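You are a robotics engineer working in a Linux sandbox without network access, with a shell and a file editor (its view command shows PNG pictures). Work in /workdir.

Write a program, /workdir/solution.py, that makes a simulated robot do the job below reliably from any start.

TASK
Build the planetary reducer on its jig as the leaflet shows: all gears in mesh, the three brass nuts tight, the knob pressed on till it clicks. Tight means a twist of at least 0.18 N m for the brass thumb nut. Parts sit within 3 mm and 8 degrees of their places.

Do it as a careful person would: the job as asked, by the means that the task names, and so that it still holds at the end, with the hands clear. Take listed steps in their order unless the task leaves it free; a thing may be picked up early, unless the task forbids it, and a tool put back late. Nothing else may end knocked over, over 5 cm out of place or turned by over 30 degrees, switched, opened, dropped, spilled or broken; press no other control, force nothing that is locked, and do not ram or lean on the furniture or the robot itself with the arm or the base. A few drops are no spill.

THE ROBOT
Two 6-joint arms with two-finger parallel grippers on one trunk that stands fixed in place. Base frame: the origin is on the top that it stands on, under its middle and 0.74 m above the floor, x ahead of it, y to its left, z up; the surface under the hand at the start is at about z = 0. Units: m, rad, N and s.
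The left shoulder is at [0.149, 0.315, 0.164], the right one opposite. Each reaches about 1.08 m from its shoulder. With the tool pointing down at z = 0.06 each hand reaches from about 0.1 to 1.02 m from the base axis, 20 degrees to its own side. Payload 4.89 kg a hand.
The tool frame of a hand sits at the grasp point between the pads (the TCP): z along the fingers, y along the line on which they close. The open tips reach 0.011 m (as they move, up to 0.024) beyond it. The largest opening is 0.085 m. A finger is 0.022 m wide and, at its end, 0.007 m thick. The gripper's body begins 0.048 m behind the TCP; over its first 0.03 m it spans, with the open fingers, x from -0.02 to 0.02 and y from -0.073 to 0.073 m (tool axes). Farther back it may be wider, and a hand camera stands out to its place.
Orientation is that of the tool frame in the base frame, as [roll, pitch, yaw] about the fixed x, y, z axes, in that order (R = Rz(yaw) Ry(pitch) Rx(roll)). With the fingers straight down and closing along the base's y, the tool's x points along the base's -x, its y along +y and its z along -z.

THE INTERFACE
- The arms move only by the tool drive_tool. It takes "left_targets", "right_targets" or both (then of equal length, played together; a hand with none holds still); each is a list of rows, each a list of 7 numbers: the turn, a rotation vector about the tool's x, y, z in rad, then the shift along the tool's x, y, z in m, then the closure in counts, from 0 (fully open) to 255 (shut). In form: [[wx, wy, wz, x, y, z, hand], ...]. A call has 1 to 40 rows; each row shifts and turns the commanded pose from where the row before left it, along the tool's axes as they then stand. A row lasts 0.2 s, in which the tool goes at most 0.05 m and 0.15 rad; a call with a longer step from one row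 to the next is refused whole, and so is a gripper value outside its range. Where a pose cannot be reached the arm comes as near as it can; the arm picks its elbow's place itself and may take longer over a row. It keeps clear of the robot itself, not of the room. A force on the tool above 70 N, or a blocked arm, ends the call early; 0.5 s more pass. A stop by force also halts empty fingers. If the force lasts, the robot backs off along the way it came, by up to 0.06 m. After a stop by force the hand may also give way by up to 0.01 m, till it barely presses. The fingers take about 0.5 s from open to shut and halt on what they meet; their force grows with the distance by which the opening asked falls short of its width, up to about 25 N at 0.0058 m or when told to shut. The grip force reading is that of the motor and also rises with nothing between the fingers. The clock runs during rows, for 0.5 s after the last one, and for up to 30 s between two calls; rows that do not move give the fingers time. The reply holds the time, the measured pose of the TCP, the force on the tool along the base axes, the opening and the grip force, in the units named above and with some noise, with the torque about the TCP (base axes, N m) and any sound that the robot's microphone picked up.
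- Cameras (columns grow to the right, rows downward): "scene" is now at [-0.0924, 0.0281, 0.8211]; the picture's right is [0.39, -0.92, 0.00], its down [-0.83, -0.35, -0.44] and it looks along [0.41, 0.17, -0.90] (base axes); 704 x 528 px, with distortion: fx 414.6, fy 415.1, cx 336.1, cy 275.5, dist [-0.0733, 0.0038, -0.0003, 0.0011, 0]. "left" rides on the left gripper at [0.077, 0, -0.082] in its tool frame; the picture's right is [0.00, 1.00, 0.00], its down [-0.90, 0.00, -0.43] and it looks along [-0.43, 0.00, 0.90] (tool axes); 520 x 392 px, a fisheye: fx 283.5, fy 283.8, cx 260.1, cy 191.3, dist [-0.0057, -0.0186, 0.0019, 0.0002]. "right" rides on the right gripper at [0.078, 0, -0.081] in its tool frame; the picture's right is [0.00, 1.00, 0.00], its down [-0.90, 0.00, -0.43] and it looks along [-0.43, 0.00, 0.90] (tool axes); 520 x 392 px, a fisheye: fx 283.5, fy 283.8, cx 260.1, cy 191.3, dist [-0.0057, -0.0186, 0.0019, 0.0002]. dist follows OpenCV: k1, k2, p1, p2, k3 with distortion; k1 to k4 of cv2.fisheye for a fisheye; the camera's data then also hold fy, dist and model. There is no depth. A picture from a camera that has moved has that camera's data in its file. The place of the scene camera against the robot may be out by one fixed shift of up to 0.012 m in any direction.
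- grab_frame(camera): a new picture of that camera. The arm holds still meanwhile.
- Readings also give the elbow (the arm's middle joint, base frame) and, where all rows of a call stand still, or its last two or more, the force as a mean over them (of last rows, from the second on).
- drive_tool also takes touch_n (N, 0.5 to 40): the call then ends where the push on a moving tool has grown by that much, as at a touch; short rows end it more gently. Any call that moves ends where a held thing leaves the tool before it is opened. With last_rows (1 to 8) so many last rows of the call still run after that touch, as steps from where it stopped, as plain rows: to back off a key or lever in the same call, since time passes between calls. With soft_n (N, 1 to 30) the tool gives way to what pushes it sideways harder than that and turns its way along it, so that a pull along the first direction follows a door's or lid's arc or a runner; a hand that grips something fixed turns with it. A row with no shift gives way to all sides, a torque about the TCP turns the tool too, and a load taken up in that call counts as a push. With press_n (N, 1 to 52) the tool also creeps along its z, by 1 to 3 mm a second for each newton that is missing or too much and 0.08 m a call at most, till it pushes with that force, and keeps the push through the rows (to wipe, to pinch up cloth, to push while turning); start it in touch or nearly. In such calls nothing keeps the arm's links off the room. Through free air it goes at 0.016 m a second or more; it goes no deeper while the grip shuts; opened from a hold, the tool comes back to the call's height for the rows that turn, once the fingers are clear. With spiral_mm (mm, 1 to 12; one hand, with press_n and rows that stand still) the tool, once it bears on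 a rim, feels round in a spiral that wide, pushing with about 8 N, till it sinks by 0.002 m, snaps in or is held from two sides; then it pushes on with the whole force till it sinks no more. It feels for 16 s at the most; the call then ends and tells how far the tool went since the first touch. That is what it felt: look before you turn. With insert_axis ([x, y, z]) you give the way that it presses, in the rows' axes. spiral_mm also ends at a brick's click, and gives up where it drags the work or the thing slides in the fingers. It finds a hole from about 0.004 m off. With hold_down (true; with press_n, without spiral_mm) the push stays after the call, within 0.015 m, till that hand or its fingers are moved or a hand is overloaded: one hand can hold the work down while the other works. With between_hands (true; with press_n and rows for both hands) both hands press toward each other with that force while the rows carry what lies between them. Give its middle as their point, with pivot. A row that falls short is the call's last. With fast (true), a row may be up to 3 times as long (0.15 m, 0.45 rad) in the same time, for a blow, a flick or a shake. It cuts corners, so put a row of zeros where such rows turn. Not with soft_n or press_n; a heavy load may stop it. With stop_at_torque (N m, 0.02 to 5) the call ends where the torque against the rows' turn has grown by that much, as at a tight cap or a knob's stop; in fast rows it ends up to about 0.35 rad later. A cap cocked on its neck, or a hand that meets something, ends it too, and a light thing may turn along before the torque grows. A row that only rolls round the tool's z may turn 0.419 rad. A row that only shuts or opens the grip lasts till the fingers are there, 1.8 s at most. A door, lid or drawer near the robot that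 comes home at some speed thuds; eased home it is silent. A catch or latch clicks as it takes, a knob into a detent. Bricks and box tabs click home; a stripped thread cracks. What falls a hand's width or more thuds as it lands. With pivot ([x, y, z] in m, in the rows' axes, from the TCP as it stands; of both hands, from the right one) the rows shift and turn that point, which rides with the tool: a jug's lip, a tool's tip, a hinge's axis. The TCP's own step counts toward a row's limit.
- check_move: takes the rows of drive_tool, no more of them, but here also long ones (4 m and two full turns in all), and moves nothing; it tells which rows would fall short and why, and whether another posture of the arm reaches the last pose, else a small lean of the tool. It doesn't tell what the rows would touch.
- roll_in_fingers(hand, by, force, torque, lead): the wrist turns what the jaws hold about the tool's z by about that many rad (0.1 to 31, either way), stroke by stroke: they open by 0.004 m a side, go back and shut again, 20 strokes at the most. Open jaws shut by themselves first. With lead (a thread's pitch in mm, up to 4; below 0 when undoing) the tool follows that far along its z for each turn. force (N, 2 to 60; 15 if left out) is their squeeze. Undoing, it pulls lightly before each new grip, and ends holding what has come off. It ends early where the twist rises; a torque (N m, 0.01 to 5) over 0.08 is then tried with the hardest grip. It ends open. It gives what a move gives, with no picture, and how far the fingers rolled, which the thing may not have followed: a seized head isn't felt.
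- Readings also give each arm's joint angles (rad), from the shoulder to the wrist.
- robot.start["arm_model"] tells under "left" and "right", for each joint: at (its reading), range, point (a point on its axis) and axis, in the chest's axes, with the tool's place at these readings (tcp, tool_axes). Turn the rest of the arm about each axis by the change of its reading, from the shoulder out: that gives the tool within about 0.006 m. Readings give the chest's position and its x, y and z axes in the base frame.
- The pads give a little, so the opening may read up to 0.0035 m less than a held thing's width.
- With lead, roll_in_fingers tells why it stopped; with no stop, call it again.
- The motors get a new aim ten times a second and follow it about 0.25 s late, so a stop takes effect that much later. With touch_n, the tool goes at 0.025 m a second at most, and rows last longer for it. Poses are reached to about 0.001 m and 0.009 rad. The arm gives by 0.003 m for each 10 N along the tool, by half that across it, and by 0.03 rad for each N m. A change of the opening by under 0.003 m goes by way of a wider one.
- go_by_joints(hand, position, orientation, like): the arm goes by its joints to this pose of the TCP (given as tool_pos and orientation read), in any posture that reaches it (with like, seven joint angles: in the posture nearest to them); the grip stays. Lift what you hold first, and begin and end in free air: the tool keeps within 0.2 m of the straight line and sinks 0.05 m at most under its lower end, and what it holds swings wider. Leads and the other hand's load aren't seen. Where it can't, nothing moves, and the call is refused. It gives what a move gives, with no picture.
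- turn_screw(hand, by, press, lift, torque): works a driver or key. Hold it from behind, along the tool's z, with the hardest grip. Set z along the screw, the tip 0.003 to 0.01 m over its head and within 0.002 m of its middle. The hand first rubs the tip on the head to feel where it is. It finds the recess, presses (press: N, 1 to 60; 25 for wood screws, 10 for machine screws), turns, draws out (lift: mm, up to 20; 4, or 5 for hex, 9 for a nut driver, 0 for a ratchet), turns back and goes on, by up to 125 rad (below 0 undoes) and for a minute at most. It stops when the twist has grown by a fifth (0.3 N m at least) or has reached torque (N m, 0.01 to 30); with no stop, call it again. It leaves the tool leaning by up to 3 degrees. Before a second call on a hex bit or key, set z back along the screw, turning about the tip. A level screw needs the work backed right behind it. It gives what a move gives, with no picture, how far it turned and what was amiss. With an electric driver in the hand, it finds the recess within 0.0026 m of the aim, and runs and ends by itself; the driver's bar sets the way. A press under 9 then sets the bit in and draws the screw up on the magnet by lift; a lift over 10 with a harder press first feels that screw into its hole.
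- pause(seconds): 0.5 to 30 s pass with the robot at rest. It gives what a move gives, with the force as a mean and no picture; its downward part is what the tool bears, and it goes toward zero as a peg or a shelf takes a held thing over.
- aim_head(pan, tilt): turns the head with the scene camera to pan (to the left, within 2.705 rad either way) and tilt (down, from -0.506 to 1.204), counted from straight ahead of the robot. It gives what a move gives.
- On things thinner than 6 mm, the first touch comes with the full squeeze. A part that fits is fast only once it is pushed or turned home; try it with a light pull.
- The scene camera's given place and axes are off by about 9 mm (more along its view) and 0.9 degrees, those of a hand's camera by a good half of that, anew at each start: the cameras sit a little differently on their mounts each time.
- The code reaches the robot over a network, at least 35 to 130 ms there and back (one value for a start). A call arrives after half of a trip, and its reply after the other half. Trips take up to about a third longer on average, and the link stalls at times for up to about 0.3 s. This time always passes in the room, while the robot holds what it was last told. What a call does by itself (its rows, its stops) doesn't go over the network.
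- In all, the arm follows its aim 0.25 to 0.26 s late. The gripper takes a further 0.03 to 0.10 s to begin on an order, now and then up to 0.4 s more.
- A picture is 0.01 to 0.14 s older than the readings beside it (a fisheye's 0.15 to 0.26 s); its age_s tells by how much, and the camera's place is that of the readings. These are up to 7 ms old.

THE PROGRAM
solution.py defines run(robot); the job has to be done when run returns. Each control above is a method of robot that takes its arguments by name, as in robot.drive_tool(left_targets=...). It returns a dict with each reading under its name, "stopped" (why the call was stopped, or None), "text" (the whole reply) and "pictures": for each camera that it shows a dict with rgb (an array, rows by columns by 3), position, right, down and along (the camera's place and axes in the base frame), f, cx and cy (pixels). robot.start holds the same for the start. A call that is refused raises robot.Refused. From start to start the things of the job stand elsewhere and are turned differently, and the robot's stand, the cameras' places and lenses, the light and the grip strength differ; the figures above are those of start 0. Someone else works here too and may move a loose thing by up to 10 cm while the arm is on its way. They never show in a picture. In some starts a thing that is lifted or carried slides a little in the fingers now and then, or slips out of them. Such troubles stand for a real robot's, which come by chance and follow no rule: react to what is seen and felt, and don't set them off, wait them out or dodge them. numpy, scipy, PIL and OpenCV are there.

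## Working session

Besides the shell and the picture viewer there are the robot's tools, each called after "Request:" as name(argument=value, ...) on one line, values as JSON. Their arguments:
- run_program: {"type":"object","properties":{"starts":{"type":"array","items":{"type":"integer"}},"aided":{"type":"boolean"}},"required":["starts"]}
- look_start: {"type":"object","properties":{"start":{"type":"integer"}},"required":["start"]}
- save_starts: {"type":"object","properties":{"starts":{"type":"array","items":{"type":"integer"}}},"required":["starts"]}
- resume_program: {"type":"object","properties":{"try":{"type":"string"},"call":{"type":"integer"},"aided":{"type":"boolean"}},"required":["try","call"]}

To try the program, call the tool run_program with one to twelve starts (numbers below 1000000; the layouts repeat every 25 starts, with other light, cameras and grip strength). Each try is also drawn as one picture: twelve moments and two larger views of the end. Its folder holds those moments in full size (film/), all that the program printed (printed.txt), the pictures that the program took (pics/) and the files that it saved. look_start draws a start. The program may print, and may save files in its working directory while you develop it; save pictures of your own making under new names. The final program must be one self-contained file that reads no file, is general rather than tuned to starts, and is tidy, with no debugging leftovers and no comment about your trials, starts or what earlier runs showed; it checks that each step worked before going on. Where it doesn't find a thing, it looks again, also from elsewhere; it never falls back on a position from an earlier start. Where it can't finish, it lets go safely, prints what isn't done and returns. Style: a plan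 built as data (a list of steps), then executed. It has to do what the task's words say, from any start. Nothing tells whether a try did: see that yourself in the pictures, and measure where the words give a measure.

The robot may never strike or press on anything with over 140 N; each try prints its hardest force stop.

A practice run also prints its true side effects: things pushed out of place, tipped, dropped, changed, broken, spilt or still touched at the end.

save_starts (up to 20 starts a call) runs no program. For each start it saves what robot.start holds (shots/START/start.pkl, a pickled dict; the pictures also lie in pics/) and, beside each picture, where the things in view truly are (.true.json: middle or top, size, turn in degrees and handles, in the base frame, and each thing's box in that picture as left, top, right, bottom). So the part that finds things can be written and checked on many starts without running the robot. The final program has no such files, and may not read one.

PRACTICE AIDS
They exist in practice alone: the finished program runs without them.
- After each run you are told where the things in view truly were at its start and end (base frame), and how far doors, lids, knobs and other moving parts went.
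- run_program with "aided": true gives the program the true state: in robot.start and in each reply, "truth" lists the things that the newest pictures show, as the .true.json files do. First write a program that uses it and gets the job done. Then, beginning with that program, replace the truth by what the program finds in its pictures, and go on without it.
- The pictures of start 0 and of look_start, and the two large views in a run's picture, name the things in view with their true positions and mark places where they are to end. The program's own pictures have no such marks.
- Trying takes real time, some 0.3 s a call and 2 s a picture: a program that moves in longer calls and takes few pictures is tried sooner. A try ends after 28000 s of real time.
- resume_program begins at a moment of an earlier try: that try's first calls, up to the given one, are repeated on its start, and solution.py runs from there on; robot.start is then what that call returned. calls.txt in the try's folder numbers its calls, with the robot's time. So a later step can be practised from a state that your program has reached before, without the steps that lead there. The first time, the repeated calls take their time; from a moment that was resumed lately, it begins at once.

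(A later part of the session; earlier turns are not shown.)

View /workdir/v/a.png

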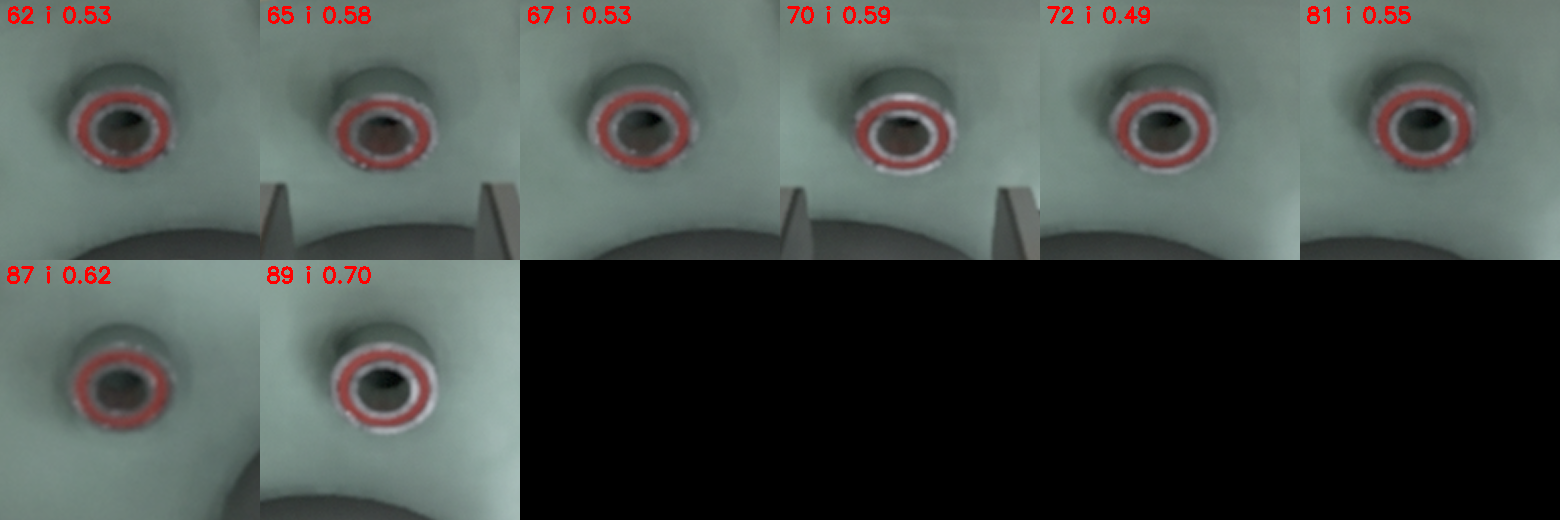

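View /workdir/v/b.png

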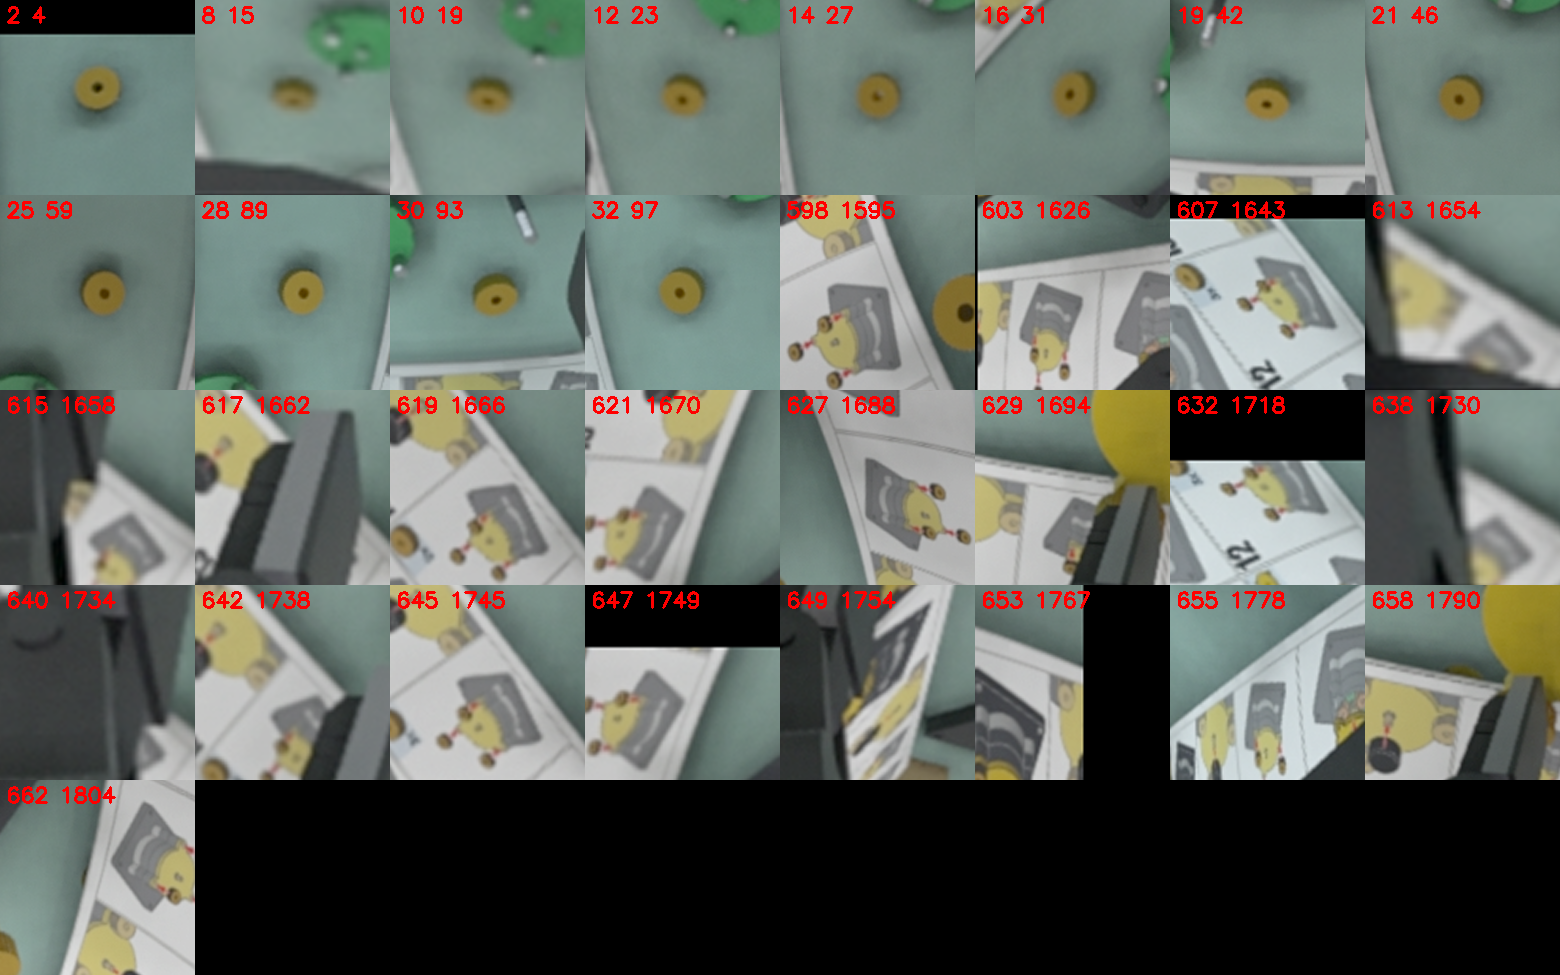

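View /workdir/v/c.png

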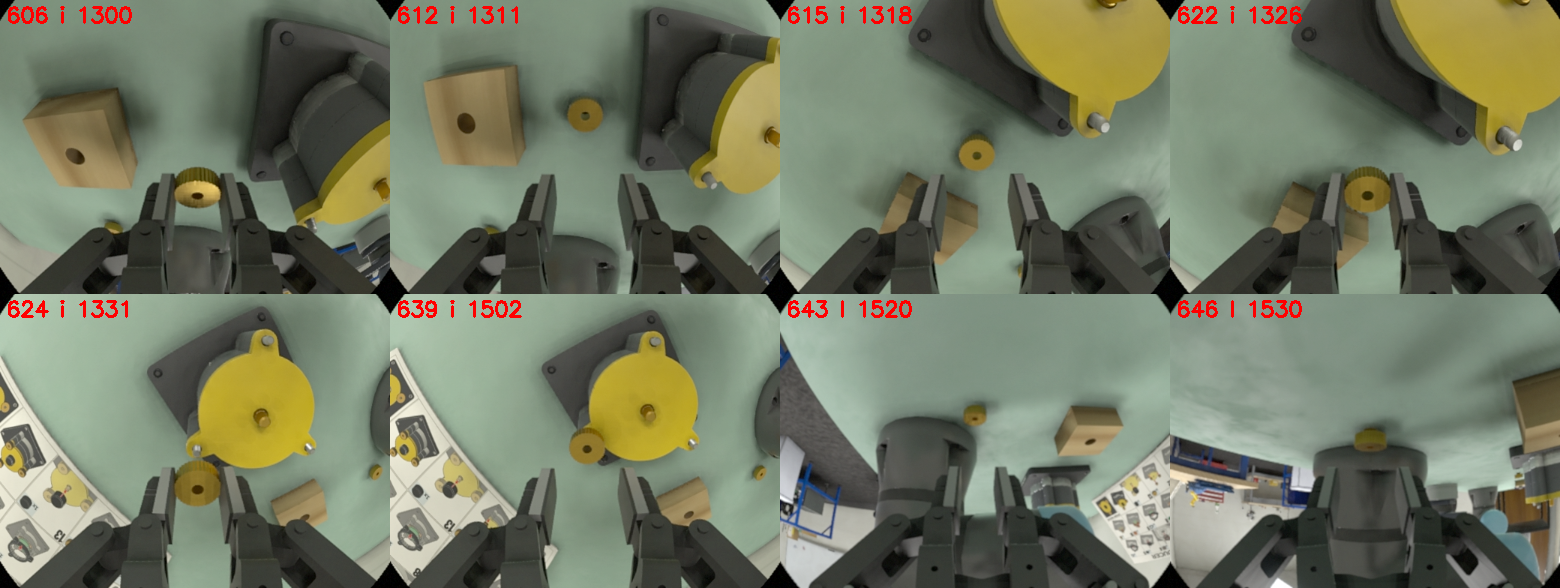

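```bash
cd /workdir; cp -r dev/src dev/src_039; cat dev/src/6_scout.py; cat dev/src/7_handle.py
```

```text
# ---------------------------------------------------------------- finding things

SURVEY = [("left", 0.38, 0.42, 1.57, 0.0), ("left", 0.38, 0.50, 1.57, 0.3), ("left", 0.28, 0.52, 2.2, 0.3),
          ("right", 0.33, -0.33, 1.57, 0.0), ("right", 0.33, -0.13, 1.57, 0.0), ("right", 0.33, 0.07, 1.57, 0.0),
          ("right", 0.33, 0.27, 1.57, 0.0), ("right", 0.24, 0.10, 2.7, 0.1)]
SURVEY_HEIGHT = 0.3
RECOGNISED, LOCATED = 0.62, 0.5  # the support needed in one picture, and in each of three


class Scout:
    """Looks over the bench with both hand cameras.  tumbled holds the kinds of which one may lie upside down."""

    def __init__(self, robot):
        self.left, self.right = Arm(robot, "left"), Arm(robot, "right")
        self.left.other, self.right.other = self.right, self.left
        body = np.vstack([self.left.balls(), self.right.balls()])
        free = (body[:, :2] + body[:, 3:]).max(0) - 0.02
        feet = np.array([[*self.left.chain.base, 0.085], [*self.right.chain.base, 0.085], [0, 0, 0, 0.05]])
        self.bench = Bench(np.maximum(free, self.left.chain.base[:2] + [0.5, 0.2]), feet)
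        self.left.bench = self.right.bench = self.bench
        self.tumbled = set()

    def look_at(self, target, radius, distance, arms=None, yaw=None, ignore=None, slant=0.0):
        """A picture of the target and the arm that took it, from near yaw if that is given and leaning by slant."""
        sights = target + radius * heading(np.arange(8) * TAU / 8)
        options = []
        for rank, arm in enumerate(arms or (self.right, self.left)):
            rank += 20 * max(0.0, norm(target - arm.chain.base) - 0.87)
            for way in np.arange(16) * TAU / 16:
                turn = abs(wrap(way - (arm.aim.yaw + np.pi if yaw is None else yaw)))
                for lean, extra in ((0.0, 0.0), (0.0, 0.05), (0.3, 0.0), (0.3, 0.06), (0.55, 0.06)):
                    pose = arm.viewpoint(target, way, lean, distance + extra, -0.12)
                    ray = rod_balls(target + 0.02 * UP, pose.apply(CAMERA_IN_TOOL), min(radius, 0.015), 12)
                    hidden = max(0.0, -self.bench.gaps(ray, ignore).min())
                    cost = (0.1 if yaw is None else 1) * turn + 3 * abs(lean - slant) + 10 * extra + 80 * hidden
                    options.append((rank + cost, arm, pose))
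        options.sort(key=lambda option: option[0])
        for arm, pose in islice(((arm, pose) for _, arm, pose in options if arm.can_see(pose, sights)), 6):
            view = arm.look_from(pose)
            if view:
                return arm, view
        raise Blocked(f"no camera can be brought over {np.round(target[:2], 2)}")

    def survey(self):
        """Maps the bench from above, finds the jig and calibrates both cameras on it."""
        shots = []
        for aside in (0.0, 0.04, -0.04):
            shots += self.sweep(aside)
            jigs = sorted((part for part in self.bench.parts if part.kind == "jig"), key=lambda part: -part.merit)
            self.bench.parts = [part for part in self.bench.parts if part not in jigs]
            for jig in jigs[:3]:
                if self.bench.jig is None:
                    shots += self.calibrate(self.right, jig.pose.p, np.array([0.0, 1.6, 3.1, -1.6]) + 10 * aside)
            if self.bench.jig is not None:
                break
        else:
            raise Missing("the jig was not found")
        for turn in (0.0, 0.5, -0.5):
            views = self.calibrate(self.left, self.bench.jig.p, np.array([-1.6, 0.0, 1.6]) + turn)
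            if views:
                break
        shots += views
        self.bench.forget()
        for arm, view in shots:
            view.set_mount(arm.mount)
            self.bench.take_in(view)
        self.bench.mapped = True

    def calibrate(self, arm, place, yaws):
        """Takes pictures of the jig and calibrates on them; returns them with the arm, or nothing if it fails."""
        try:
            views = [self.look_at(place + 0.03 * UP + aside * heading(yaw + TAU / 4), 0.05, 0.23, [arm], yaw)[1]
                     for yaw, aside in zip(yaws, (0.05, -0.06, -0.05, 0.06))]
            self.fit_mount(arm, place, views)
        except Trouble as trouble:
            print(f"{arm.name} camera: {trouble}")
            arm.mount = np.zeros(6)
            return []
        return [(arm, view) for view in views]

    def fit_mount(self, arm, place, views):
        """Finds how the camera sits on its mount from pictures of the jig, and the jig too at first."""
        shape, known = SHAPES["jig"], self.bench.jig
        turns = [known.yaw] if known else Plan(views[0]).squareness(place) + np.arange(4) * TAU / 4
        loose = np.array([0.004, 0.004, 0.005, 0.01, 0.01, 0.03])

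        def rough_fit(view, turn):
            starts = [search(view, shape, spins(shape, Pose.level(*place[:2], z, turn), 0.02), 0.02)
                      for z in (-0.014, -0.007, 0, 0.007, 0.014)]
            return likeliest(fit([view], shape, start, loose, spans=(4, 3, 2)) for start in starts)

        turn = likeliest(rough_fit(view, turn) for view in views[:2] for turn in turns).pose.yaw
        fits = [rough_fit(view, turn) for view in views]
        marks = np.vstack([0.09 * heading(THIRDS + 1), STUD_RADIUS * heading(THIRDS) + STUD_TOP * UP])
        seen = [view.project(f.pose.apply(marks)) for view, f in zip(views, fits)]

        def jig_pose(values):
            return Pose.level(values[6], values[7], 0, values[8])

        def misses(values):
            for view in views:
                view.set_mount(values[:6])
            gaps = [(view.project(jig_pose(values).apply(marks)) - pixels).ravel() for view, pixels in zip(views, seen)]
            return np.concatenate(gaps + [values[:6] / 0.01])

        values = least_squares(misses, [0] * 6 + [*place[:2], fits[0].pose.yaw], loss="soft_l1", x_scale=0.01).x
        arm.mount = values[:6].copy()
        result = fit(views, shape, jig_pose(values), ON_BENCH, mount=arm.mount)
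        note("calib", arm.name, np.round(arm.mount * 1000, 1), np.round(result.pose.p, 4), round(result.pose.yaw, 4), round(result.support, 2), np.round([f.support for f in fits], 2))  # DEV
        if result.support < 0.45:
            raise Trouble("the pictures do not bear out the jig's outline")
        arm.agree_with(views)
        note("bias", arm.bias * 1000)  # DEV
        self.bench.jig = known or result.pose

    def examine(self, part, view):
        """Fits the part's outline in a close picture; a part that is not there leaves the list."""
        screens, span = self.bench.built(), 0.004 if part.known else 0.015
        lying = part.known and not part.stands
        if lying:
            fits = {part.kind: refit(view, part.kind, [part.pose], 0.002, TOPPLED, screens)}
        else:
            fits = {kind: recognise(view, kind, part.middle, span, screens) for kind in part.may_be}
        kind = max(fits, key=lambda kind: fits[kind].support)
        found = fits[kind].support > (LOCATED - 0.1 if lying else RECOGNISED)
        note("examine", part.kind, round(part.merit, 2), part.pose.p, {k: round(float(f.support), 2) for k, f in fits.items()}, *([fits[kind].pose.p, np.degrees([fits[kind].pose.yaw, fits[kind].pose.tilt])] if found else []))  # DEV
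        self.bench.parts.remove(part)
        self.bench.take_in(view)
        if found:
            part.kind, part.pose, part.merit, part.known = kind, fits[kind].pose, 1.0, True
            self.bench.confirm(part)
        return found

    def search_out(self, kind, place, span, top=0.06):
        """Looks from three sides for a part that lies anyhow, with its middle within span of a place and below top."""
        bench, target, first = self.bench, place * [1, 1, 0] + top / 3 * UP, self.right.aim.yaw + np.pi
        bench.parts = [part for part in bench.parts
                       if kind not in part.may_be or norm((part.middle - place)[:2]) > 0.02]
        views = [self.look_at(target, span, 0.15 + span / 2, yaw=first + turn, ignore=bench.jig, slant=0.3)[1]
                 for turn in THIRDS]
        things = bench.built() + [(SHAPES[part.kind], part.pose) for part in bench.sure_parts()
                                  if norm(part.middle - place) < span + 0.05]
        corner = place * [1, 1, 0] - [span, span, 0]
        found = locate(views, kind, corner, corner + [2 * span, 2 * span, top], things)
        note("located", kind, np.round(corner + [span, span, 0], 4).tolist(), span, top, found.support, *([found.pose.p, found.pose.R[:, 2]] if found.pose else []))  # DEV
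        part = Part(kind, found.pose, known=True)
        if found.support < LOCATED or bench.foot_gap(part.middle) < 0:
            return None
        bench.confirm(part)
        return part

    def search_at(self, part, kind):
        """Searches out a kind where a part was sighted."""
        return self.search_out(kind, part.middle, 0.012 + SHAPES[kind].radius * (0.9 if part.stray else 0.5))

    def search_jig(self, kind):
        return self.search_out(kind, self.bench.jig.p, 0.06 + SHAPES[kind].radius, STUD_TOP + 0.025)

    def find(self, kind):
        """A loose part of this kind, as just seen from close by.  Looks from elsewhere till one turns up."""
        def doubt(part):
            unsure = max(0.0, SURE - part.merit)
            other = 0.3 * (part.kind != kind) + 3 * part.awkward
            return tries(part) + 3 * unsure + other + 0.3 * norm(part.pose.p - self.bench.jig.p)

        def tries(part):
            return sum(norm(part.middle - place) < 0.02 for place in looked)

        looked, self.bench.sought = [], kind
        for sweep in range(3):
            for _ in range(7):
                parts = [part for part in self.bench.parts if kind in part.may_be and tries(part) < 2
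                         and part.merit > 0.5 - 0.08 * sweep and self.bench.tall_gap(part.pose.p) > -0.01
                         and (part.pose.p[:2] < self.bench.walls - 0.01).all() and (sweep or not part.awkward)]
                if not parts:
                    break
                part = min(parts, key=doubt)
                again = tries(part)
                looked.append(part.middle)
                try:
                    if again or not part.known and (part.stray or kind in self.tumbled):
                        part = self.search_at(part, kind)
                    else:
                        _, view = self.look_at(part.middle, SHAPES[kind].radius, 0.17, ignore=part)
                        if not self.examine(part, view) and part.merit > SURE:
                            self.look_round(part.middle)
                    if part in self.bench.parts and part.known and part.kind == kind:
                        return part
                except Blocked:
                    continue
            part = sweep and self.search_jig(kind)
            if part:
                return part
            if sweep < 2:
                self.sweep(0.04 * sweep)
        raise Missing(f"no {kind} was found")

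    def look_round(self, place):
        """Takes in the bench round a place from higher up."""
        self.bench.take_in(self.look_at(place * [1, 1, 0], 0.05, 0.3)[1])

    def sweep(self, aside=0.0):
        """Pictures of the bench from above, each with the arm that took it."""
        shots = []
        for name, x, y, yaw, lean in SURVEY:
            arm = getattr(self, name)
            pose = Pose(np.array([x - aside, y + aside, SURVEY_HEIGHT]), pointing_down(yaw, lean))
            view = arm.can_see(pose) and arm.look_from(pose)
            if view:
                self.bench.take_in(view)
                shots.append((arm, view))
        return shots


# ---------------------------------------------------------------- taking parts up

@dataclass
class Grip:
    """How a kind is held: between the heights tip and top, where it has this width.

    clear is the opening to come with.  The fingers' middle is radius from the part's axis,
    at one of the spots round it, with the tool turned from there by one of the yaws (both in degrees).
    """
    tip: float
    top: float
    width: float
    clear: float
    radius: float = 0.0
    spots: tuple = (0,)
    yaws: tuple = tuple(range(0, 120, 15))

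    def poses(self, lean):
        """In the part's frame, the tool's axes at the middle of the gripped side; lean is about the tool's y."""
        return [Pose(self.radius * heading(spot) + (self.tip + self.top) / 2 * UP, pointing_down(spot + yaw, lean))
                for third in THIRDS for spot in np.radians(self.spots) + third for yaw in np.radians(self.yaws)]

    def bite(self, lean, slide, depth):
        """How much of the gripped side is on the pads, with its middle slide from theirs and depth from their end."""
        along = np.linspace(-0.5, 0.5, 21) * (self.top - self.tip)
        on_pad = (np.abs(slide + along * np.sin(lean)) < 0.0105) & (depth + along * np.cos(lean) > 0.0012)
        return on_pad.mean() * (self.top - self.tip)


GRIPS = {
    "housing": Grip(0.007, 0.017, 0.0087, 0.019, 0.0397, (40, 60, 80), (-90, 90)),
    "ring": Grip(0.009, 0.019, 0.0109, 0.021, 0.0386, (45, 55, 65, 75), (-90, 90)),
    "cover": Grip(0.0008, 0.008, 0.0188, 0.030, 0.056, (0,), (0,)),
    "bearing": Grip(0.0065, 0.013, 0.032, 0.042),
    "output carrier": Grip(0.0222, 0.0272, 0.0584, 0.068),
    "middle carrier": Grip(0.014, 0.019, 0.0584, 0.068),
    "planet": Grip(0.007, 0.012, 0.026, 0.036, yaws=(15, 45, 75, 105)),
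    "sun": Grip(0.0145, 0.023, 0.010, 0.020),
    "nut": Grip(0.007, 0.0153, 0.0256, 0.036),
    "knob": Grip(0.004, 0.0155, 0.0298, 0.040),
}
# For moving a part that lies awkwardly: by an ear, by a pin, by the teeth or with less room.
SPARE_GRIPS = {
    "housing": Grip(0.0008, 0.010, 0.0188, 0.030, 0.056, (0,), (0, 180)),
    "ring": Grip(0.009, 0.019, 0.0188, 0.030, 0.056, (0,), (0, 180)),
    "cover": Grip(0.0008, 0.008, 0.0188, 0.030, 0.056, (0,), (180,)),
    "bearing": Grip(0.0065, 0.013, 0.032, 0.038),
    "output carrier": Grip(0.0282, 0.037, 0.0078, 0.018, PIN_RADIUS, (0,), (-30, 0, 30, 150, 180, 210)),
    "middle carrier": Grip(0.020, 0.0288, 0.0078, 0.018, PIN_RADIUS, (0,), (-30, 0, 30, 150, 180, 210)),
    "planet": Grip(0.0065, 0.012, 0.026, 0.031, yaws=tuple(range(0, 120, 10))),
    "sun": Grip(0.004, 0.012, 0.026, 0.036),
}
Hold = namedtuple("Hold", "merit grip pose")
HOVER, LIFT = 0.045, 0.03
LEANS = [0.0] + [side * lean for lean in (0.25, 0.5, 0.8, 1.1, 1.4, 1.8, 2.25, 2.7) for side in (1, -1)]
IN_FINGERS = np.array([0.001, 0.001, 0.0002, 0.004, 0.004, 0.05])
SLID = np.array([0.0005, 0.0005, 0.001, 0.01, 0.01, 0.03])
ASKEW = np.array([0.004, 0.004, 0.004, 0.08, 0.08, 0.2])


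def filled(shape, pose):
    """Balls that fill a shape at this pose."""
    cells = np.unique(np.round(shape.rims[:, :3] / 0.008), axis=0) * 0.008
    return np.column_stack([pose.apply(cells), np.full(len(cells), 0.005)])


def backed(tool, by):
    """The tool pose drawn back along its fingers."""
    return tool.shifted(-by * tool.R[:, 2])


def fitted(part, grip, lean):
    """Yields the tool poses, in the part's frame, that keep the hand off the part and its floor, each with a cost.

    A slanting hand may slide aside, so that its fingertips' lower corners take the part.
    It costs more if the fingers hide the part from the camera.
    """
    deepest, lowest = 0.003 if lean else (grip.top - grip.tip) / 2, part.floor + 0.0003
    for side in grip.poses(lean):
        slope = (part.pose @ side).R[2]
        if abs(slope[1]) > 0.4 or slope[2] > -0.6:
            continue
        for slide in np.sign(slope[0]) * np.array([0, 0.004, 0.007, 0.0095] if abs(slope[0]) > 0.2 else [0]):
            for depth in np.arange(deepest, -0.001, -0.001):
                pose, bite = side @ Pose.level(slide, 0, depth - tip_reach(grip.width)), grip.bite(lean, slide, depth)
                if bite < 0.0025 or headroom(hand_at(part.pose @ pose, grip.width)) < lowest:
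                    continue
                hand = hand_at(pose, grip.width + 0.003)
                if not (lean or slide) or (SHAPES[part.kind].gaps(hand[:, :3]) > hand[:, 3] - 0.0005).all():
                    hidden = pose.inverse().p[0] < -0.04
                    yield pose, 0.008 * abs(slope[1]) + 0.15 * abs(slide) + max(0.0, 0.0035 - bite) + 0.003 * hidden
                    break


def laid_down(kind, held, width):
    """The pose on the bench of a part so held: upright, or as nearly as the hand can lean.

    Where that would not even stand it on its edge, it stays upside down.
    """
    fingers = held.R[2]
    slant, toward = np.arccos(np.clip(-fingers[2], -1, 1)), np.arctan2(fingers[1], fingers[0])
    for tilt in [max(0.0, slant - most) for most in (1.15, 0.85, 0.7, 0.55, 0.25) if slant - most < 1.75]:
        pose = resting(SHAPES[kind], np.zeros(3), tipped(tilt, toward))
        if headroom(hand_at(pose @ held.inverse(), width)) > -0.003:
            return pose
    return resting(SHAPES[kind], np.zeros(3), tipped(np.pi if slant > 2.2 else slant, toward))


def roominess(room):
    return min(room.around, 0.008) + 0.25 * min(room.own, 0.016)


def nearest_alike(pose, period, other):
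    """The pose turned about its own axis, by whole periods or freely, to be nearest to the other."""
    turn = (pose.inverse() @ other).yaw
    return pose @ Pose.level(0, 0, 0, period * np.round(turn / period) if period else turn)


class Handler(Scout):
    """Takes parts up and sets them down.

    held is the pose of the part in the frame of the holder's tool.  astray is where a part left the
    fingers that is not yet accounted for.  failed lists the grasps tried since the last good one.
    """

    def __init__(self, robot):
        super().__init__(robot)
        self.kind = self.grip = self.held = self.holder = self.astray = None
        self.failed = []

    def holds(self, arm, part, grip, lean=0.0):
        """The holds by which the arm can take the part, the best first.

        After a failed grasp, those like it and those very near the robot count for less.
        """
        found, cramped = [], ROBOT_GAP + 0.006 * min(len(self.failed), 2)
        for pose, cost in fitted(part, grip, lean):
            grasp = part.pose @ pose
            room = arm.room_for([backed(grasp, HOVER), grasp, grasp.shifted(LIFT * UP)], grip.clear, part, -0.002)
            if room:
                turn = abs(wrap(grasp.yaw - arm.aim.yaw))
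                failures = sum(norm(tried.p - grasp.p) < 0.01 and np.abs(tried.R - grasp.R).max() < 0.2
                               for tried in self.failed)
                cost += 0.0005 * turn + 0.003 * failures + 0.012 * (room.own < cramped)
                found.append(Hold(roominess(room) - cost, grip, pose))
        return sorted(found, key=lambda hold: -hold.merit)

    def best_seat(self, arm, kind, held, seats):
        """Of seats that are alike to the part, the one with most room for the hand, as (merit, seat)."""
        found = [(-1, None)]
        for seat in seats:
            goal = seat @ held.inverse()
            poses = [goal.shifted((STUD_TOP + 0.03 - seat.p[2]) * UP), goal]
            room = arm.room_for(poses, GRIPS[kind].clear, self.bench.jig)
            if room:
                roll = abs(arm.chain.inverse(poses)[0, 5])
                found.append((roominess(room) - 0.0005 * roll, seat))
        return max(found, key=lambda option: option[0])

    def pick(self, arm, part, hold):
        """Takes the part by this hold, after a last look, and lifts it."""
        _, grip, hold = hold
        grasp = part.pose @ hold
        self.failed.append(grasp)
        arm.set_opening(grip.clear)
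        arm.go(backed(grasp, HOVER), [grasp], part)
        if not self.examine(part, arm.look()):
            raise Trouble(f"the {part.kind} has been moved")
        seen = nearest_alike(part.pose, SHAPES[part.kind].period, grasp @ hold.inverse())
        grasp = seen @ hold
        if not arm.room_for([grasp], grip.clear, part, -0.002):
            raise Trouble(f"the fingers have no room round the {part.kind}")
        arm.ask_guard([grasp, grasp.shifted(LIFT * UP)])
        over = SHAPES[part.kind].height - grip.tip + 0.002
        if arm.settle(backed(grasp, over), within=0.0015) and arm.settle(grasp, touch=4, within=0.0008):
            arm.set_opening(0)
        note("grip", part.kind, arm.width, (arm.at.inverse() @ seen).p * 1000, hold.inverse().p * 1000)  # DEV
        if arm.opening or abs(arm.width - grip.width + 0.0005) > 0.003:
            arm.set_opening(grip.clear)
            arm.settle(backed(grasp, HOVER), within=0.003)
            part.known = False
            raise Trouble(f"the fingers missed the {part.kind}")
        self.kind, self.grip, self.held, self.holder = part.kind, grip, arm.at.inverse() @ seen, arm
        self.held.p[1] = hold.inverse().p[1]
        arm.cargo = filled(SHAPES[part.kind], self.held)
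        self.bench.take_away(part)
        self.failed, self.astray = [], None
        self.draw_out(arm)
        arm.rest()
        return self.measure(arm)

    def measure(self, arm):
        """Looks how the part lies in the fingers; tells whether it is held well enough to be put in."""
        self.check_grip(arm)
        shape, view = SHAPES[self.kind], arm.look()
        expected = arm.at @ self.held
        found = fit([view], shape, expected, IN_FINGERS)
        slid = likeliest(fit([view], shape, expected.shifted(-drop * UP), SLID)
                         for drop in np.arange(-0.004, 0.013, 0.002))
        if slid.support > found.support + 0.15:
            found = slid
        known = found.support > 0.6
        if not known:
            turn = min(shape.period / 2, 0.2)
            starts = [search(view, shape, spins(shape, expected.shifted(-drop * UP), turn), 0.008)
                      for drop in (0, 0.004, 0.008)]
            found = likeliest([found] + [fit([view], shape, start, ASKEW) for start in starts])
            known = found.support > 0.6 and shape.radius > 0.025
        d = arm.at.inverse() @ found.pose; note("in hand", found.support, slid.support, known, (d.p - self.held.p) * 1000, np.degrees(Rotation.from_matrix(d.R @ self.held.R.T).as_rotvec()))  # DEV
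        if known:
            self.held = arm.at.inverse() @ found.pose
            arm.cargo = filled(shape, self.held)
        tips = self.held.inverse().apply(tip_reach(arm.width) * UP)
        return known and tips[2] < self.grip.top - 0.0025

    def let_go(self, arm):
        arm.set_opening(self.grip.clear)
        arm.cargo, self.held, self.holder = arm.cargo[:0], None, None

    def free_spots(self, arm):
        """Yields poses on the bare bench at which the arm can set its part down and the right arm take it up."""
        points = np.column_stack([GRID[::8, ::8].reshape(-1, 3), np.zeros(GRID[::8, ::8, 0].size)])
        free = np.minimum(self.bench.gaps(points), self.bench.foot_gap(points) - 0.09) - SHAPES[self.kind].radius
        reach = norm(points[:, :2] - self.right.chain.base[:2])
        cost = 0.1 * norm(points[:, :3] - arm.at.p) - np.minimum(free, 0.04)
        usable = np.flatnonzero((free > 0.008) & (reach > 0.35) & (reach < 0.85) & (points[:, 0] > 0.12))
        lying = laid_down(self.kind, self.held, self.grip.width)
        yaw = arm.at.yaw - (lying @ self.held.inverse()).yaw
        for point in points[sorted(usable, key=lambda index: cost[index])[:150]]:
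            for turn in sorted(np.arange(-6, 6) * TAU / 12, key=abs):
                spot = Pose.level(*point[:2], 0, yaw + turn) @ lying
                poses = [(spot @ self.held.inverse()).shifted(rise * UP) for rise in (2 * HOVER, 0.003)]
                room = arm.room_for(poses + [backed(poses[1], HOVER)], self.grip.clear, self.bench.jig, least=0.006)
                if room and room.own > TRAVEL_GAP:
                    standing = Part(self.kind, Pose.level(*point[:2], 0, spot.yaw))
                    if sum(hold.merit > 0.006 for hold in self.holds(self.right, standing, GRIPS[self.kind])) > 1:
                        yield spot
                    break

    def set_down(self, arm):
        """Stands the held part on a free spot."""
        for spot in islice(self.free_spots(arm), 0, 20, 5):
            goal = spot @ self.held.inverse()
            try:
                arm.go(goal.shifted(HOVER * UP), [goal.shifted(0.003 * UP)], self.bench.jig)
                break
            except Blocked:
                continue
        else:
            raise Trouble(f"there is no free spot for the {self.kind}")
        self.measure(arm)
        lying = resting(SHAPES[self.kind], Part(self.kind, spot).middle, goal.R @ self.held.R)
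        goal = lying @ self.held.inverse()
        if arm.settle(goal.shifted(0.005 * UP), touch=4, within=0.0015):
            arm.move(goal.shifted(-0.008 * UP), step=0.001, touch_n=2.5, **STEADY)
        self.let_go(arm)
        arm.move(backed(arm.aim, HOVER), step=0.008, **STEADY)
        self.astray = None
        self.bench.note(Part(self.kind, Pose.level(*spot.p[:2], 0)))
        self.bench.update()

    def empty_hands(self):
        """After a trouble: sets down what the hands hold, and notes where they lost or left a part."""
        for arm in (self.left, self.right):
            if arm is self.holder:
                try:
                    self.draw_out(arm)
                    self.set_down(arm)
                except (Slipped, Stuck):
                    self.astray = (arm.at @ self.held).p
                    self.let_go(arm)
            elif arm.opening == 0:
                arm.set_opening(arm.width + 0.01)

    def seek(self, kind):
        """The part that went astray, however it lies, or None."""
        bench = self.bench
        bench.sought = kind
        bench.parts = [part for part in bench.parts
                       if bench.jig_gap(part.middle) > 0 and not part.stray and part.stands]
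        self.tumbled |= {kind} - set(REVERSIBLE)
        before = [part.middle for part in bench.sure_parts()]
        for _ in range(2):
            self.look_round(self.astray)
            new = [part for part in bench.parts if kind in part.may_be and (part.stray or part.merit > SURE)
                   and all(norm(part.middle - place) > 0.012 for place in before)]
            note("astray", self.astray, [(np.round(part.middle[:2], 3).tolist(), round(part.merit, 2)) for part in new])  # DEV
            leads = sorted(new, key=lambda part: norm(part.middle - self.astray) - part.merit)[:2]
            if bench.jig_gap(self.astray) < 0.12:
                leads.insert(sum(part.merit > 0.6 for part in leads), None)
            for lead in leads:
                try:
                    found = self.search_at(lead, kind) if lead else self.search_jig(kind)
                except Blocked:
                    continue
                if found:
                    return found
        return self.search_out(kind, self.astray, 0.07)

    def retrieve(self, kind, part=None, tries=2):
        """Stands this part, or else the one that went astray, on the bench again; tells whether that worked."""
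        for _ in range(tries):
            try:
                self.empty_hands()
                if not part and self.astray is not None:
                    part = self.seek(kind)
                if part and not part.stands:
                    self.astray = part.middle
                    self.relay(part)
                self.astray = None
                return True
            except MISHAPS as trouble:
                print(f"{kind}: {trouble}")
                note("TROUBLE", trouble)  # DEV
                part = None
        return False

    def check_grip(self, arm):
        if arm.width < self.grip.width - 0.005:
            raise Slipped(f"the {self.kind} is no longer in the fingers")

    def draw_out(self, arm):
        """Lifts the held part straight up; over the jig, clear of the studs and stopping if it catches."""
        self.check_grip(arm)
        shape, part = SHAPES[self.kind], arm.at @ self.held
        bottom = part.p[2] + shape.underside(part.R)
        if self.bench.jig_gap(Part(self.kind, part).middle) > shape.radius:
            if bottom < LIFT / 2:
                arm.rise(LIFT)
            return
        rise = max(STUD_TOP, self.bench.stack_top) + 0.015 - bottom
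        if rise > 0 and arm.rise(rise, touch_n=14):
            raise Stuck(f"the {self.kind} is caught on the jig")

    def relay(self, part):
        """Moves a part that lies far off or awkwardly to a free spot, with whichever arm and lean can take it."""
        def worth(hold):
            tilt = laid_down(part.kind, hold.pose.inverse(), hold.grip.width).tilt
            return hold.merit - 0.004 * abs(lean) - 0.003 * tilt - 0.002 * (hold.grip is not GRIPS[part.kind])

        options, grips = [], [grips[part.kind] for grips in (GRIPS, SPARE_GRIPS) if part.kind in grips]
        for lean in LEANS:
            options += [(worth(hold), arm, hold) for grip in grips for arm in (self.right, self.left)
                        for hold in self.holds(arm, part, grip, lean)[:3]]
            if any(merit > 0.004 for merit, _, _ in options):
                break
        part.awkward = not options
        if not options:
            raise Trouble(f"neither hand can take the {part.kind}")
        merit, arm, hold = max(options, key=lambda option: option[0])
        note("relay", arm.name, merit, 180 - np.degrees(hold.pose.tilt), hold.grip.width)  # DEV
        self.pick(arm, part, hold)
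        self.set_down(arm)
```

```bash
cd /workdir; cat dev/src/5_arm.py
```

```text
# ---------------------------------------------------------------- moving an arm

ROBOT_GAP, TRAVEL_GAP = 0.003, 0.014  # the least gaps to the robot at a grasp, and to anything on the way
GUARD = 0.024  # the robot's own guard keeps this much room round a link
NOTCH = 0.001  # the arm comes to rest only at whole steps of this
GIVE = 0.0003  # m for each N along the tool
STEADY = {"soft_n": 20}  # yielding rows keep to their line more closely than plain ones
# The least gaps on the way (to the robot, to things, over the bench), and how steeply they open out from its ends.
ON_THE_WAY, OPENING_OUT = np.array([TRAVEL_GAP, TRAVEL_GAP, Bench.LOW_THING]), np.array([0.04, 0.4, 0.4])
Room = namedtuple("Room", "own around parked")
PARKED = [np.array([[pan, -0.2, 0.75, 0.55, TAU / 4, 0.0]]) for pan in (-0.4, 0.2, -1.0, -1.6, -2.2, -2.8)]


class Arm:
    """One arm: aim is the commanded pose of its TCP, at the measured one."""

    def __init__(self, robot, name):
        self.robot, self.name = robot, name
        self.chain = Chain(robot.start["arm_model"][name])
        self.other = self.bench = None
        self.mount, self.bias = np.zeros(6), np.zeros(3)
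        self.opening = OPEN
        self.cargo, self.clicked = np.zeros((0, 4)), False
        self.read(robot.start)
        self.aim = self.at

    def read(self, reply):
        def value(key):
            return np.array(reply[f"{self.name}_{key}"], float)

        self.at = Pose(value("tool_pos") + self.bias, Rotation.from_euler("xyz", value("orientation")).as_matrix())
        self.q = np.delete(value("joint angles"), 2)[None]
        self.force, self.torque = value("wrist_force"), value("wrist_torque")
        self.width = float(value("grip_width"))
        self.listen(reply)

    def listen(self, reply):
        self.said = reply["text"]
        sounds = self.said.partition("heard")[2].partition("\n")[0]
        self.clicked |= "snap" in sounds or "click" in sounds

    def balls(self, q=None):
        return np.concatenate(self.chain.balls(self.q if q is None else q, self.width), 1)[0]

    def rows(self, poses):
        closure = float(np.clip(255 * (1 - self.opening / OPEN), 0, 255))
        steps = [before.inverse() @ after for before, after in zip([self.aim] + poses, poses)]
        return [[*Rotation.from_matrix(s.R).as_rotvec().tolist(), *s.p.tolist(), closure] for s in steps]

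    def play(self, poses, **options):
        """Drives through the poses, one a row; tells whether a touch or a twist ended it."""
        while poses:
            batch, poses = poses[:40], poses[40:]
            try:
                reply = self.robot.drive_tool(**{f"{self.name}_targets": self.rows(batch)}, **options)
            except self.robot.Refused as refusal:
                raise Blocked(f"a move was refused: {refusal}") from refusal
            self.read(reply)
            stop = reply["stopped"]
            self.aim, short = batch[-1], norm(self.at.p - batch[-1].p) > 0.012
            if stop or options or short:
                self.take_bearings()
            if stop and "left the tool" in stop and len(self.cargo):
                raise Slipped("the part slipped out of the fingers")
            if stop and "left the tool" in stop and options:  # bare fingertips came off what they pressed on
                poses = line(self.aim, batch[-1], 0.004) + poses
                continue
            if stop and "as much as was asked" not in stop:
                self.aim = self.at
                raise Blocked(stop)
            if stop:
                return True
            if short and not options or "would meet" in self.said:
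                raise Blocked("the arm fell short of its aim")
        return False

    def take_bearings(self):
        """Counts on from the measured place; the commanded axes stay while they agree with the measured."""
        turn = Rotation.from_matrix(self.aim.R.T @ self.at.R).magnitude()
        self.aim = Pose(self.at.p, self.aim.R if turn < 0.012 else self.at.R)

    def move(self, *goals, step=0.03, rest=0, **options):
        """Straight from goal to goal; rest adds rows that stand still."""
        poses = []
        for goal in goals:
            poses += line(poses[-1] if poses else self.aim, goal, step)
        return self.play(poses + poses[-1:] * rest, **options)

    def rest(self, rows=2, **options):
        return self.play([self.aim] * rows, **options)

    def settle(self, goal, point=np.zeros(3), touch=6, within=0.62 * NOTCH):
        """Closes in on the goal by the readings, till this point of the tool is where the goal puts it.

        Tells whether it got there without a touch.
        """
        self.take_bearings()
        off = goal.apply(point) - goal.R @ point - self.at.p
        for _ in range(3):
            end = Pose(self.at.p + np.round(off / NOTCH) * NOTCH, goal.R)
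            if self.move(end, step=0.004, rest=1, touch_n=touch, **STEADY):
                return False
            off = goal.apply(point) - self.at.apply(point)
            if np.abs(off).max() < within:
                break
        return norm(off) < 0.003

    def press(self, force, floor):
        """Creeps along the fingers with this force till the TCP stops or is down to the floor."""
        for _ in range(12):
            before = self.at.p[2]
            self.rest(int(np.clip((before - floor) / (0.0004 * force), 3, 20)), press_n=force)
            if self.at.p[2] < floor or self.at.p[2] > before - 0.0004:
                return

    def set_opening(self, width):
        self.opening = width
        self.rest(1)

    def rise(self, by, **options):
        self.take_bearings()
        return self.move(self.aim.shifted(by * UP), step=0.008, **STEADY, **options)

    def look(self):
        reply = self.robot.grab_frame(camera=self.name)
        self.listen(reply)
        balls = np.vstack([self.balls(), self.other.balls(), MAST])
        return View(reply["pictures"][self.name], self.mount, self.at, balls)

    def agree_with(self, views):
        """Finds the level shift between the tool's readings and the camera's place, from views of several yaws."""
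        rows = np.vstack([np.hstack([view.tool.R, np.eye(3)[:, :2]]) for view in views] + [0.05 * np.eye(5)[3:]])
        offsets = np.concatenate([view.given.p - view.tool.p for view in views] + [np.zeros(2)])
        shift = np.append(np.linalg.lstsq(rows, offsets, rcond=None)[0][3:], 0)
        self.bias, self.at, self.aim = self.bias + shift, self.at.shifted(shift), self.aim.shifted(shift)

    def viewpoint(self, target, yaw, lean, distance, below_middle=0.0):
        """The pose from which the camera sees the target at this distance."""
        axes = pointing_down(yaw, lean)
        pitch = CAMERA_PITCH + below_middle
        sight = np.array([-np.sin(pitch), 0, np.cos(pitch)])
        return Pose(target - axes @ (distance * sight + CAMERA_IN_TOOL), axes)

    def gaps(self, q, width=None, other_q=None, ignore=None):
        """For each row of q, the least gaps to the robot itself, to the things around and over the bench."""
        other_q = self.other.q if other_q is None else other_q
        inner, outer, wrist, hand = self.chain.balls(q, self.width if width is None else width)
        cargo = self.chain.carried(q, self.cargo[:len(self.cargo) * (ignore is None)])
        moving = np.concatenate([inner[:, 8:], outer, wrist, hand, cargo], 1)
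        guarded = np.concatenate([self.chain.carried(q, GUARDED_HAND), cargo - [0, 0, 0, 0.018]], 1)
        ahead = np.concatenate([outer[:, 14:], wrist, guarded], 1)
        links = np.concatenate([inner[:, 8:], outer[:, :14], ahead], 1)
        fences = np.vstack([self.other.chain.fence(other_q)[0], MAST_FENCE])
        own = [ball_gaps(ahead, self.chain.fence(q)), ball_gaps(links, fences), ball_gaps(moving, MAST) - 0.004,
               ball_gaps(guarded, outer[:, :14]) - GUARD, ball_gaps(links, self.other.balls(other_q)[17:]) - GUARD]
        return np.column_stack([np.hstack(own).min(1), self.bench.gaps(moving, ignore).min(1), headroom(moving)])

    def route(self, goal, other_q=None, winding=True):
        """The legs of a clear joint path to the goal, or None."""
        def clear_rows(path):
            q = (path[:-1, None] + np.diff(path, axis=0)[:, None] * np.array([[1], [2], [3]]) / 3).reshape(-1, 6)
            aside = norm((self.chain.forward(q)[0][:, None] - places)[..., :2])
            least = np.minimum(ON_THE_WAY, (at_ends + aside[..., None] * OPENING_OUT).min(1))
            clear = (self.gaps(q, other_q=other_q) > least).all(1) & self.chain.admits(q)
            return np.logical_and.accumulate(clear)[2::3].sum()

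        last = self.chain.inverse([goal], margin=0.02)
        if last is None:
            return None
        ends = np.vstack([self.q, last])
        places, at_ends = self.chain.forward(ends)[0], self.gaps(ends, other_q=other_q) - 0.003
        at_ends[1] = np.maximum(at_ends[1], 0)
        if not clear_rows(ends[[1, 1]]):
            return None
        legs = self.chain.plain_way(*ends, clear_rows)
        if winding and not legs: note("winding")  # DEV
        return self.chain.winding_way(*ends, clear_rows) if winding and not legs else legs

    def follow(self, legs, rest=0):
        """Drives along a route; the row that two legs share squares the corner between them."""
        if not legs:
            raise Blocked(f"the {self.name} arm has no clear way")
        q = np.vstack(legs)[1:]
        poses = self.chain.poses(q)
        if self.gaps(q)[:, 0].min() < 0.012:
            self.ask_guard(poses[::-1 - len(poses) // 40][::-1])
        self.play(poses + poses[-1:] * rest)

    def guard_allows(self, poses):
        """Whether the robot's own guard lets the arm through these poses."""
        try:
            return "would meet" not in self.robot.check_move(**{f"{self.name}_targets": self.rows(poses)})["text"]
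        except self.robot.Refused:
            return True

    def ask_guard(self, poses):
        if not self.guard_allows(poses):
            raise Blocked(f"the {self.name} arm would come too near to the robot")

    def parking_places(self):
        """Upright postures that are clear of the room; where it stands now comes first."""
        around = self.gaps(np.vstack(PARKED))[:, 1]
        return [self.q] + [q for q, gap in zip(PARKED, around) if gap > 0.03]

    def rooms(self, poses, width=None, ignore=None, least=0.0, enough=np.inf):
        """The gaps at these poses for each posture of the other arm that leaves room, the best first."""
        q, rooms = self.chain.inverse(poses), []
        for parked in self.other.parking_places() if q is not None else []:
            own, around, height = self.gaps(q, width, parked, ignore).min(0)
            if around < least or height < -0.002:
                break
            if own > ROBOT_GAP:
                rooms.append(Room(own, around, parked))
            if own > enough:
                break
        return sorted(rooms, key=lambda room: -round(min(room.own, 0.03) / 0.006))

    def room_for(self, poses, width=None, ignore=None, least=0.0):
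        """The best Room at these poses, or None."""
        return next(iter(self.rooms(poses, width, ignore, least, enough=0.03)), None)

    def park(self, q=PARKED[0]):
        if np.abs(q - self.q).max() > 0.05:
            self.follow(self.route(self.chain.poses(q)[0]))

    def can_see(self, pose, sights=np.zeros((0, 3))):
        """Whether there is room for the hand at this pose and the robot then leaves the sights in view."""
        room = self.room_for([pose], least=TRAVEL_GAP)
        if not room or room.own < TRAVEL_GAP:
            return False
        body = np.vstack([self.balls(self.chain.inverse([pose])), self.other.balls(room.parked), MAST])
        return np.sum(~in_sight(pose.apply(CAMERA_IN_TOOL), sights, body, 0.02)) <= 0.2 * len(sights)

    def look_from(self, pose):
        """A picture from this pose, or None if the arm cannot get there."""
        try:
            self.go(pose)
        except Blocked as trouble:
            note("no look", trouble)  # DEV
            return None
        return self.look()

    def ease_out(self):
        """From close by the robot, takes the step to most room that its guard allows; tells whether it did."""
        here, steps = self.gaps(self.q)[0], []
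        for way in heading(np.arange(12) * TAU / 12) + UP / 2 if here[0] < 2 * TRAVEL_GAP else []:
            poses = line(self.aim, self.aim.shifted(0.025 * way), 0.01)
            q = self.chain.inverse(poses, margin=0.02)
            if q is not None and (self.gaps(q) > np.minimum(here - 0.001, ON_THE_WAY)).all():
                steps.append((self.gaps(q)[-1, 0], poses))
        for gap, poses in sorted(steps, key=lambda step: -step[0]):
            if gap > here[0] and self.guard_allows(poses):
                note("eased out", here[0], gap)  # DEV
                self.play(poses)
                return True
        return False

    def go(self, goal, then=(), ignore=None):
        """Travels to the goal; where that fails close by the robot, once more from further out."""
        try:
            self.travel(goal, then, ignore)
        except Blocked:
            if not self.ease_out():
                raise
            self.travel(goal, then, ignore)

    def travel(self, goal, then, ignore):
        """Follows a route to the goal, with the other arm out of the way of it and of the poses to follow."""
        rooms = self.rooms([goal, *then], ignore=ignore, least=-1)
        for room, winding in [(room, False) for room in rooms[:4]] + [(room, True) for room in rooms[:2]]:
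            legs = self.route(goal, room.parked, winding)
            if not legs:
                continue
            try:
                self.other.park(room.parked)
            except Blocked:
                self.park()
                self.other.park(room.parked)
                legs = self.route(goal)
            self.follow(legs, rest=3)
            return
        raise Blocked(f"the {self.name} arm has no clear way to {np.round(goal.p, 3)}")
```

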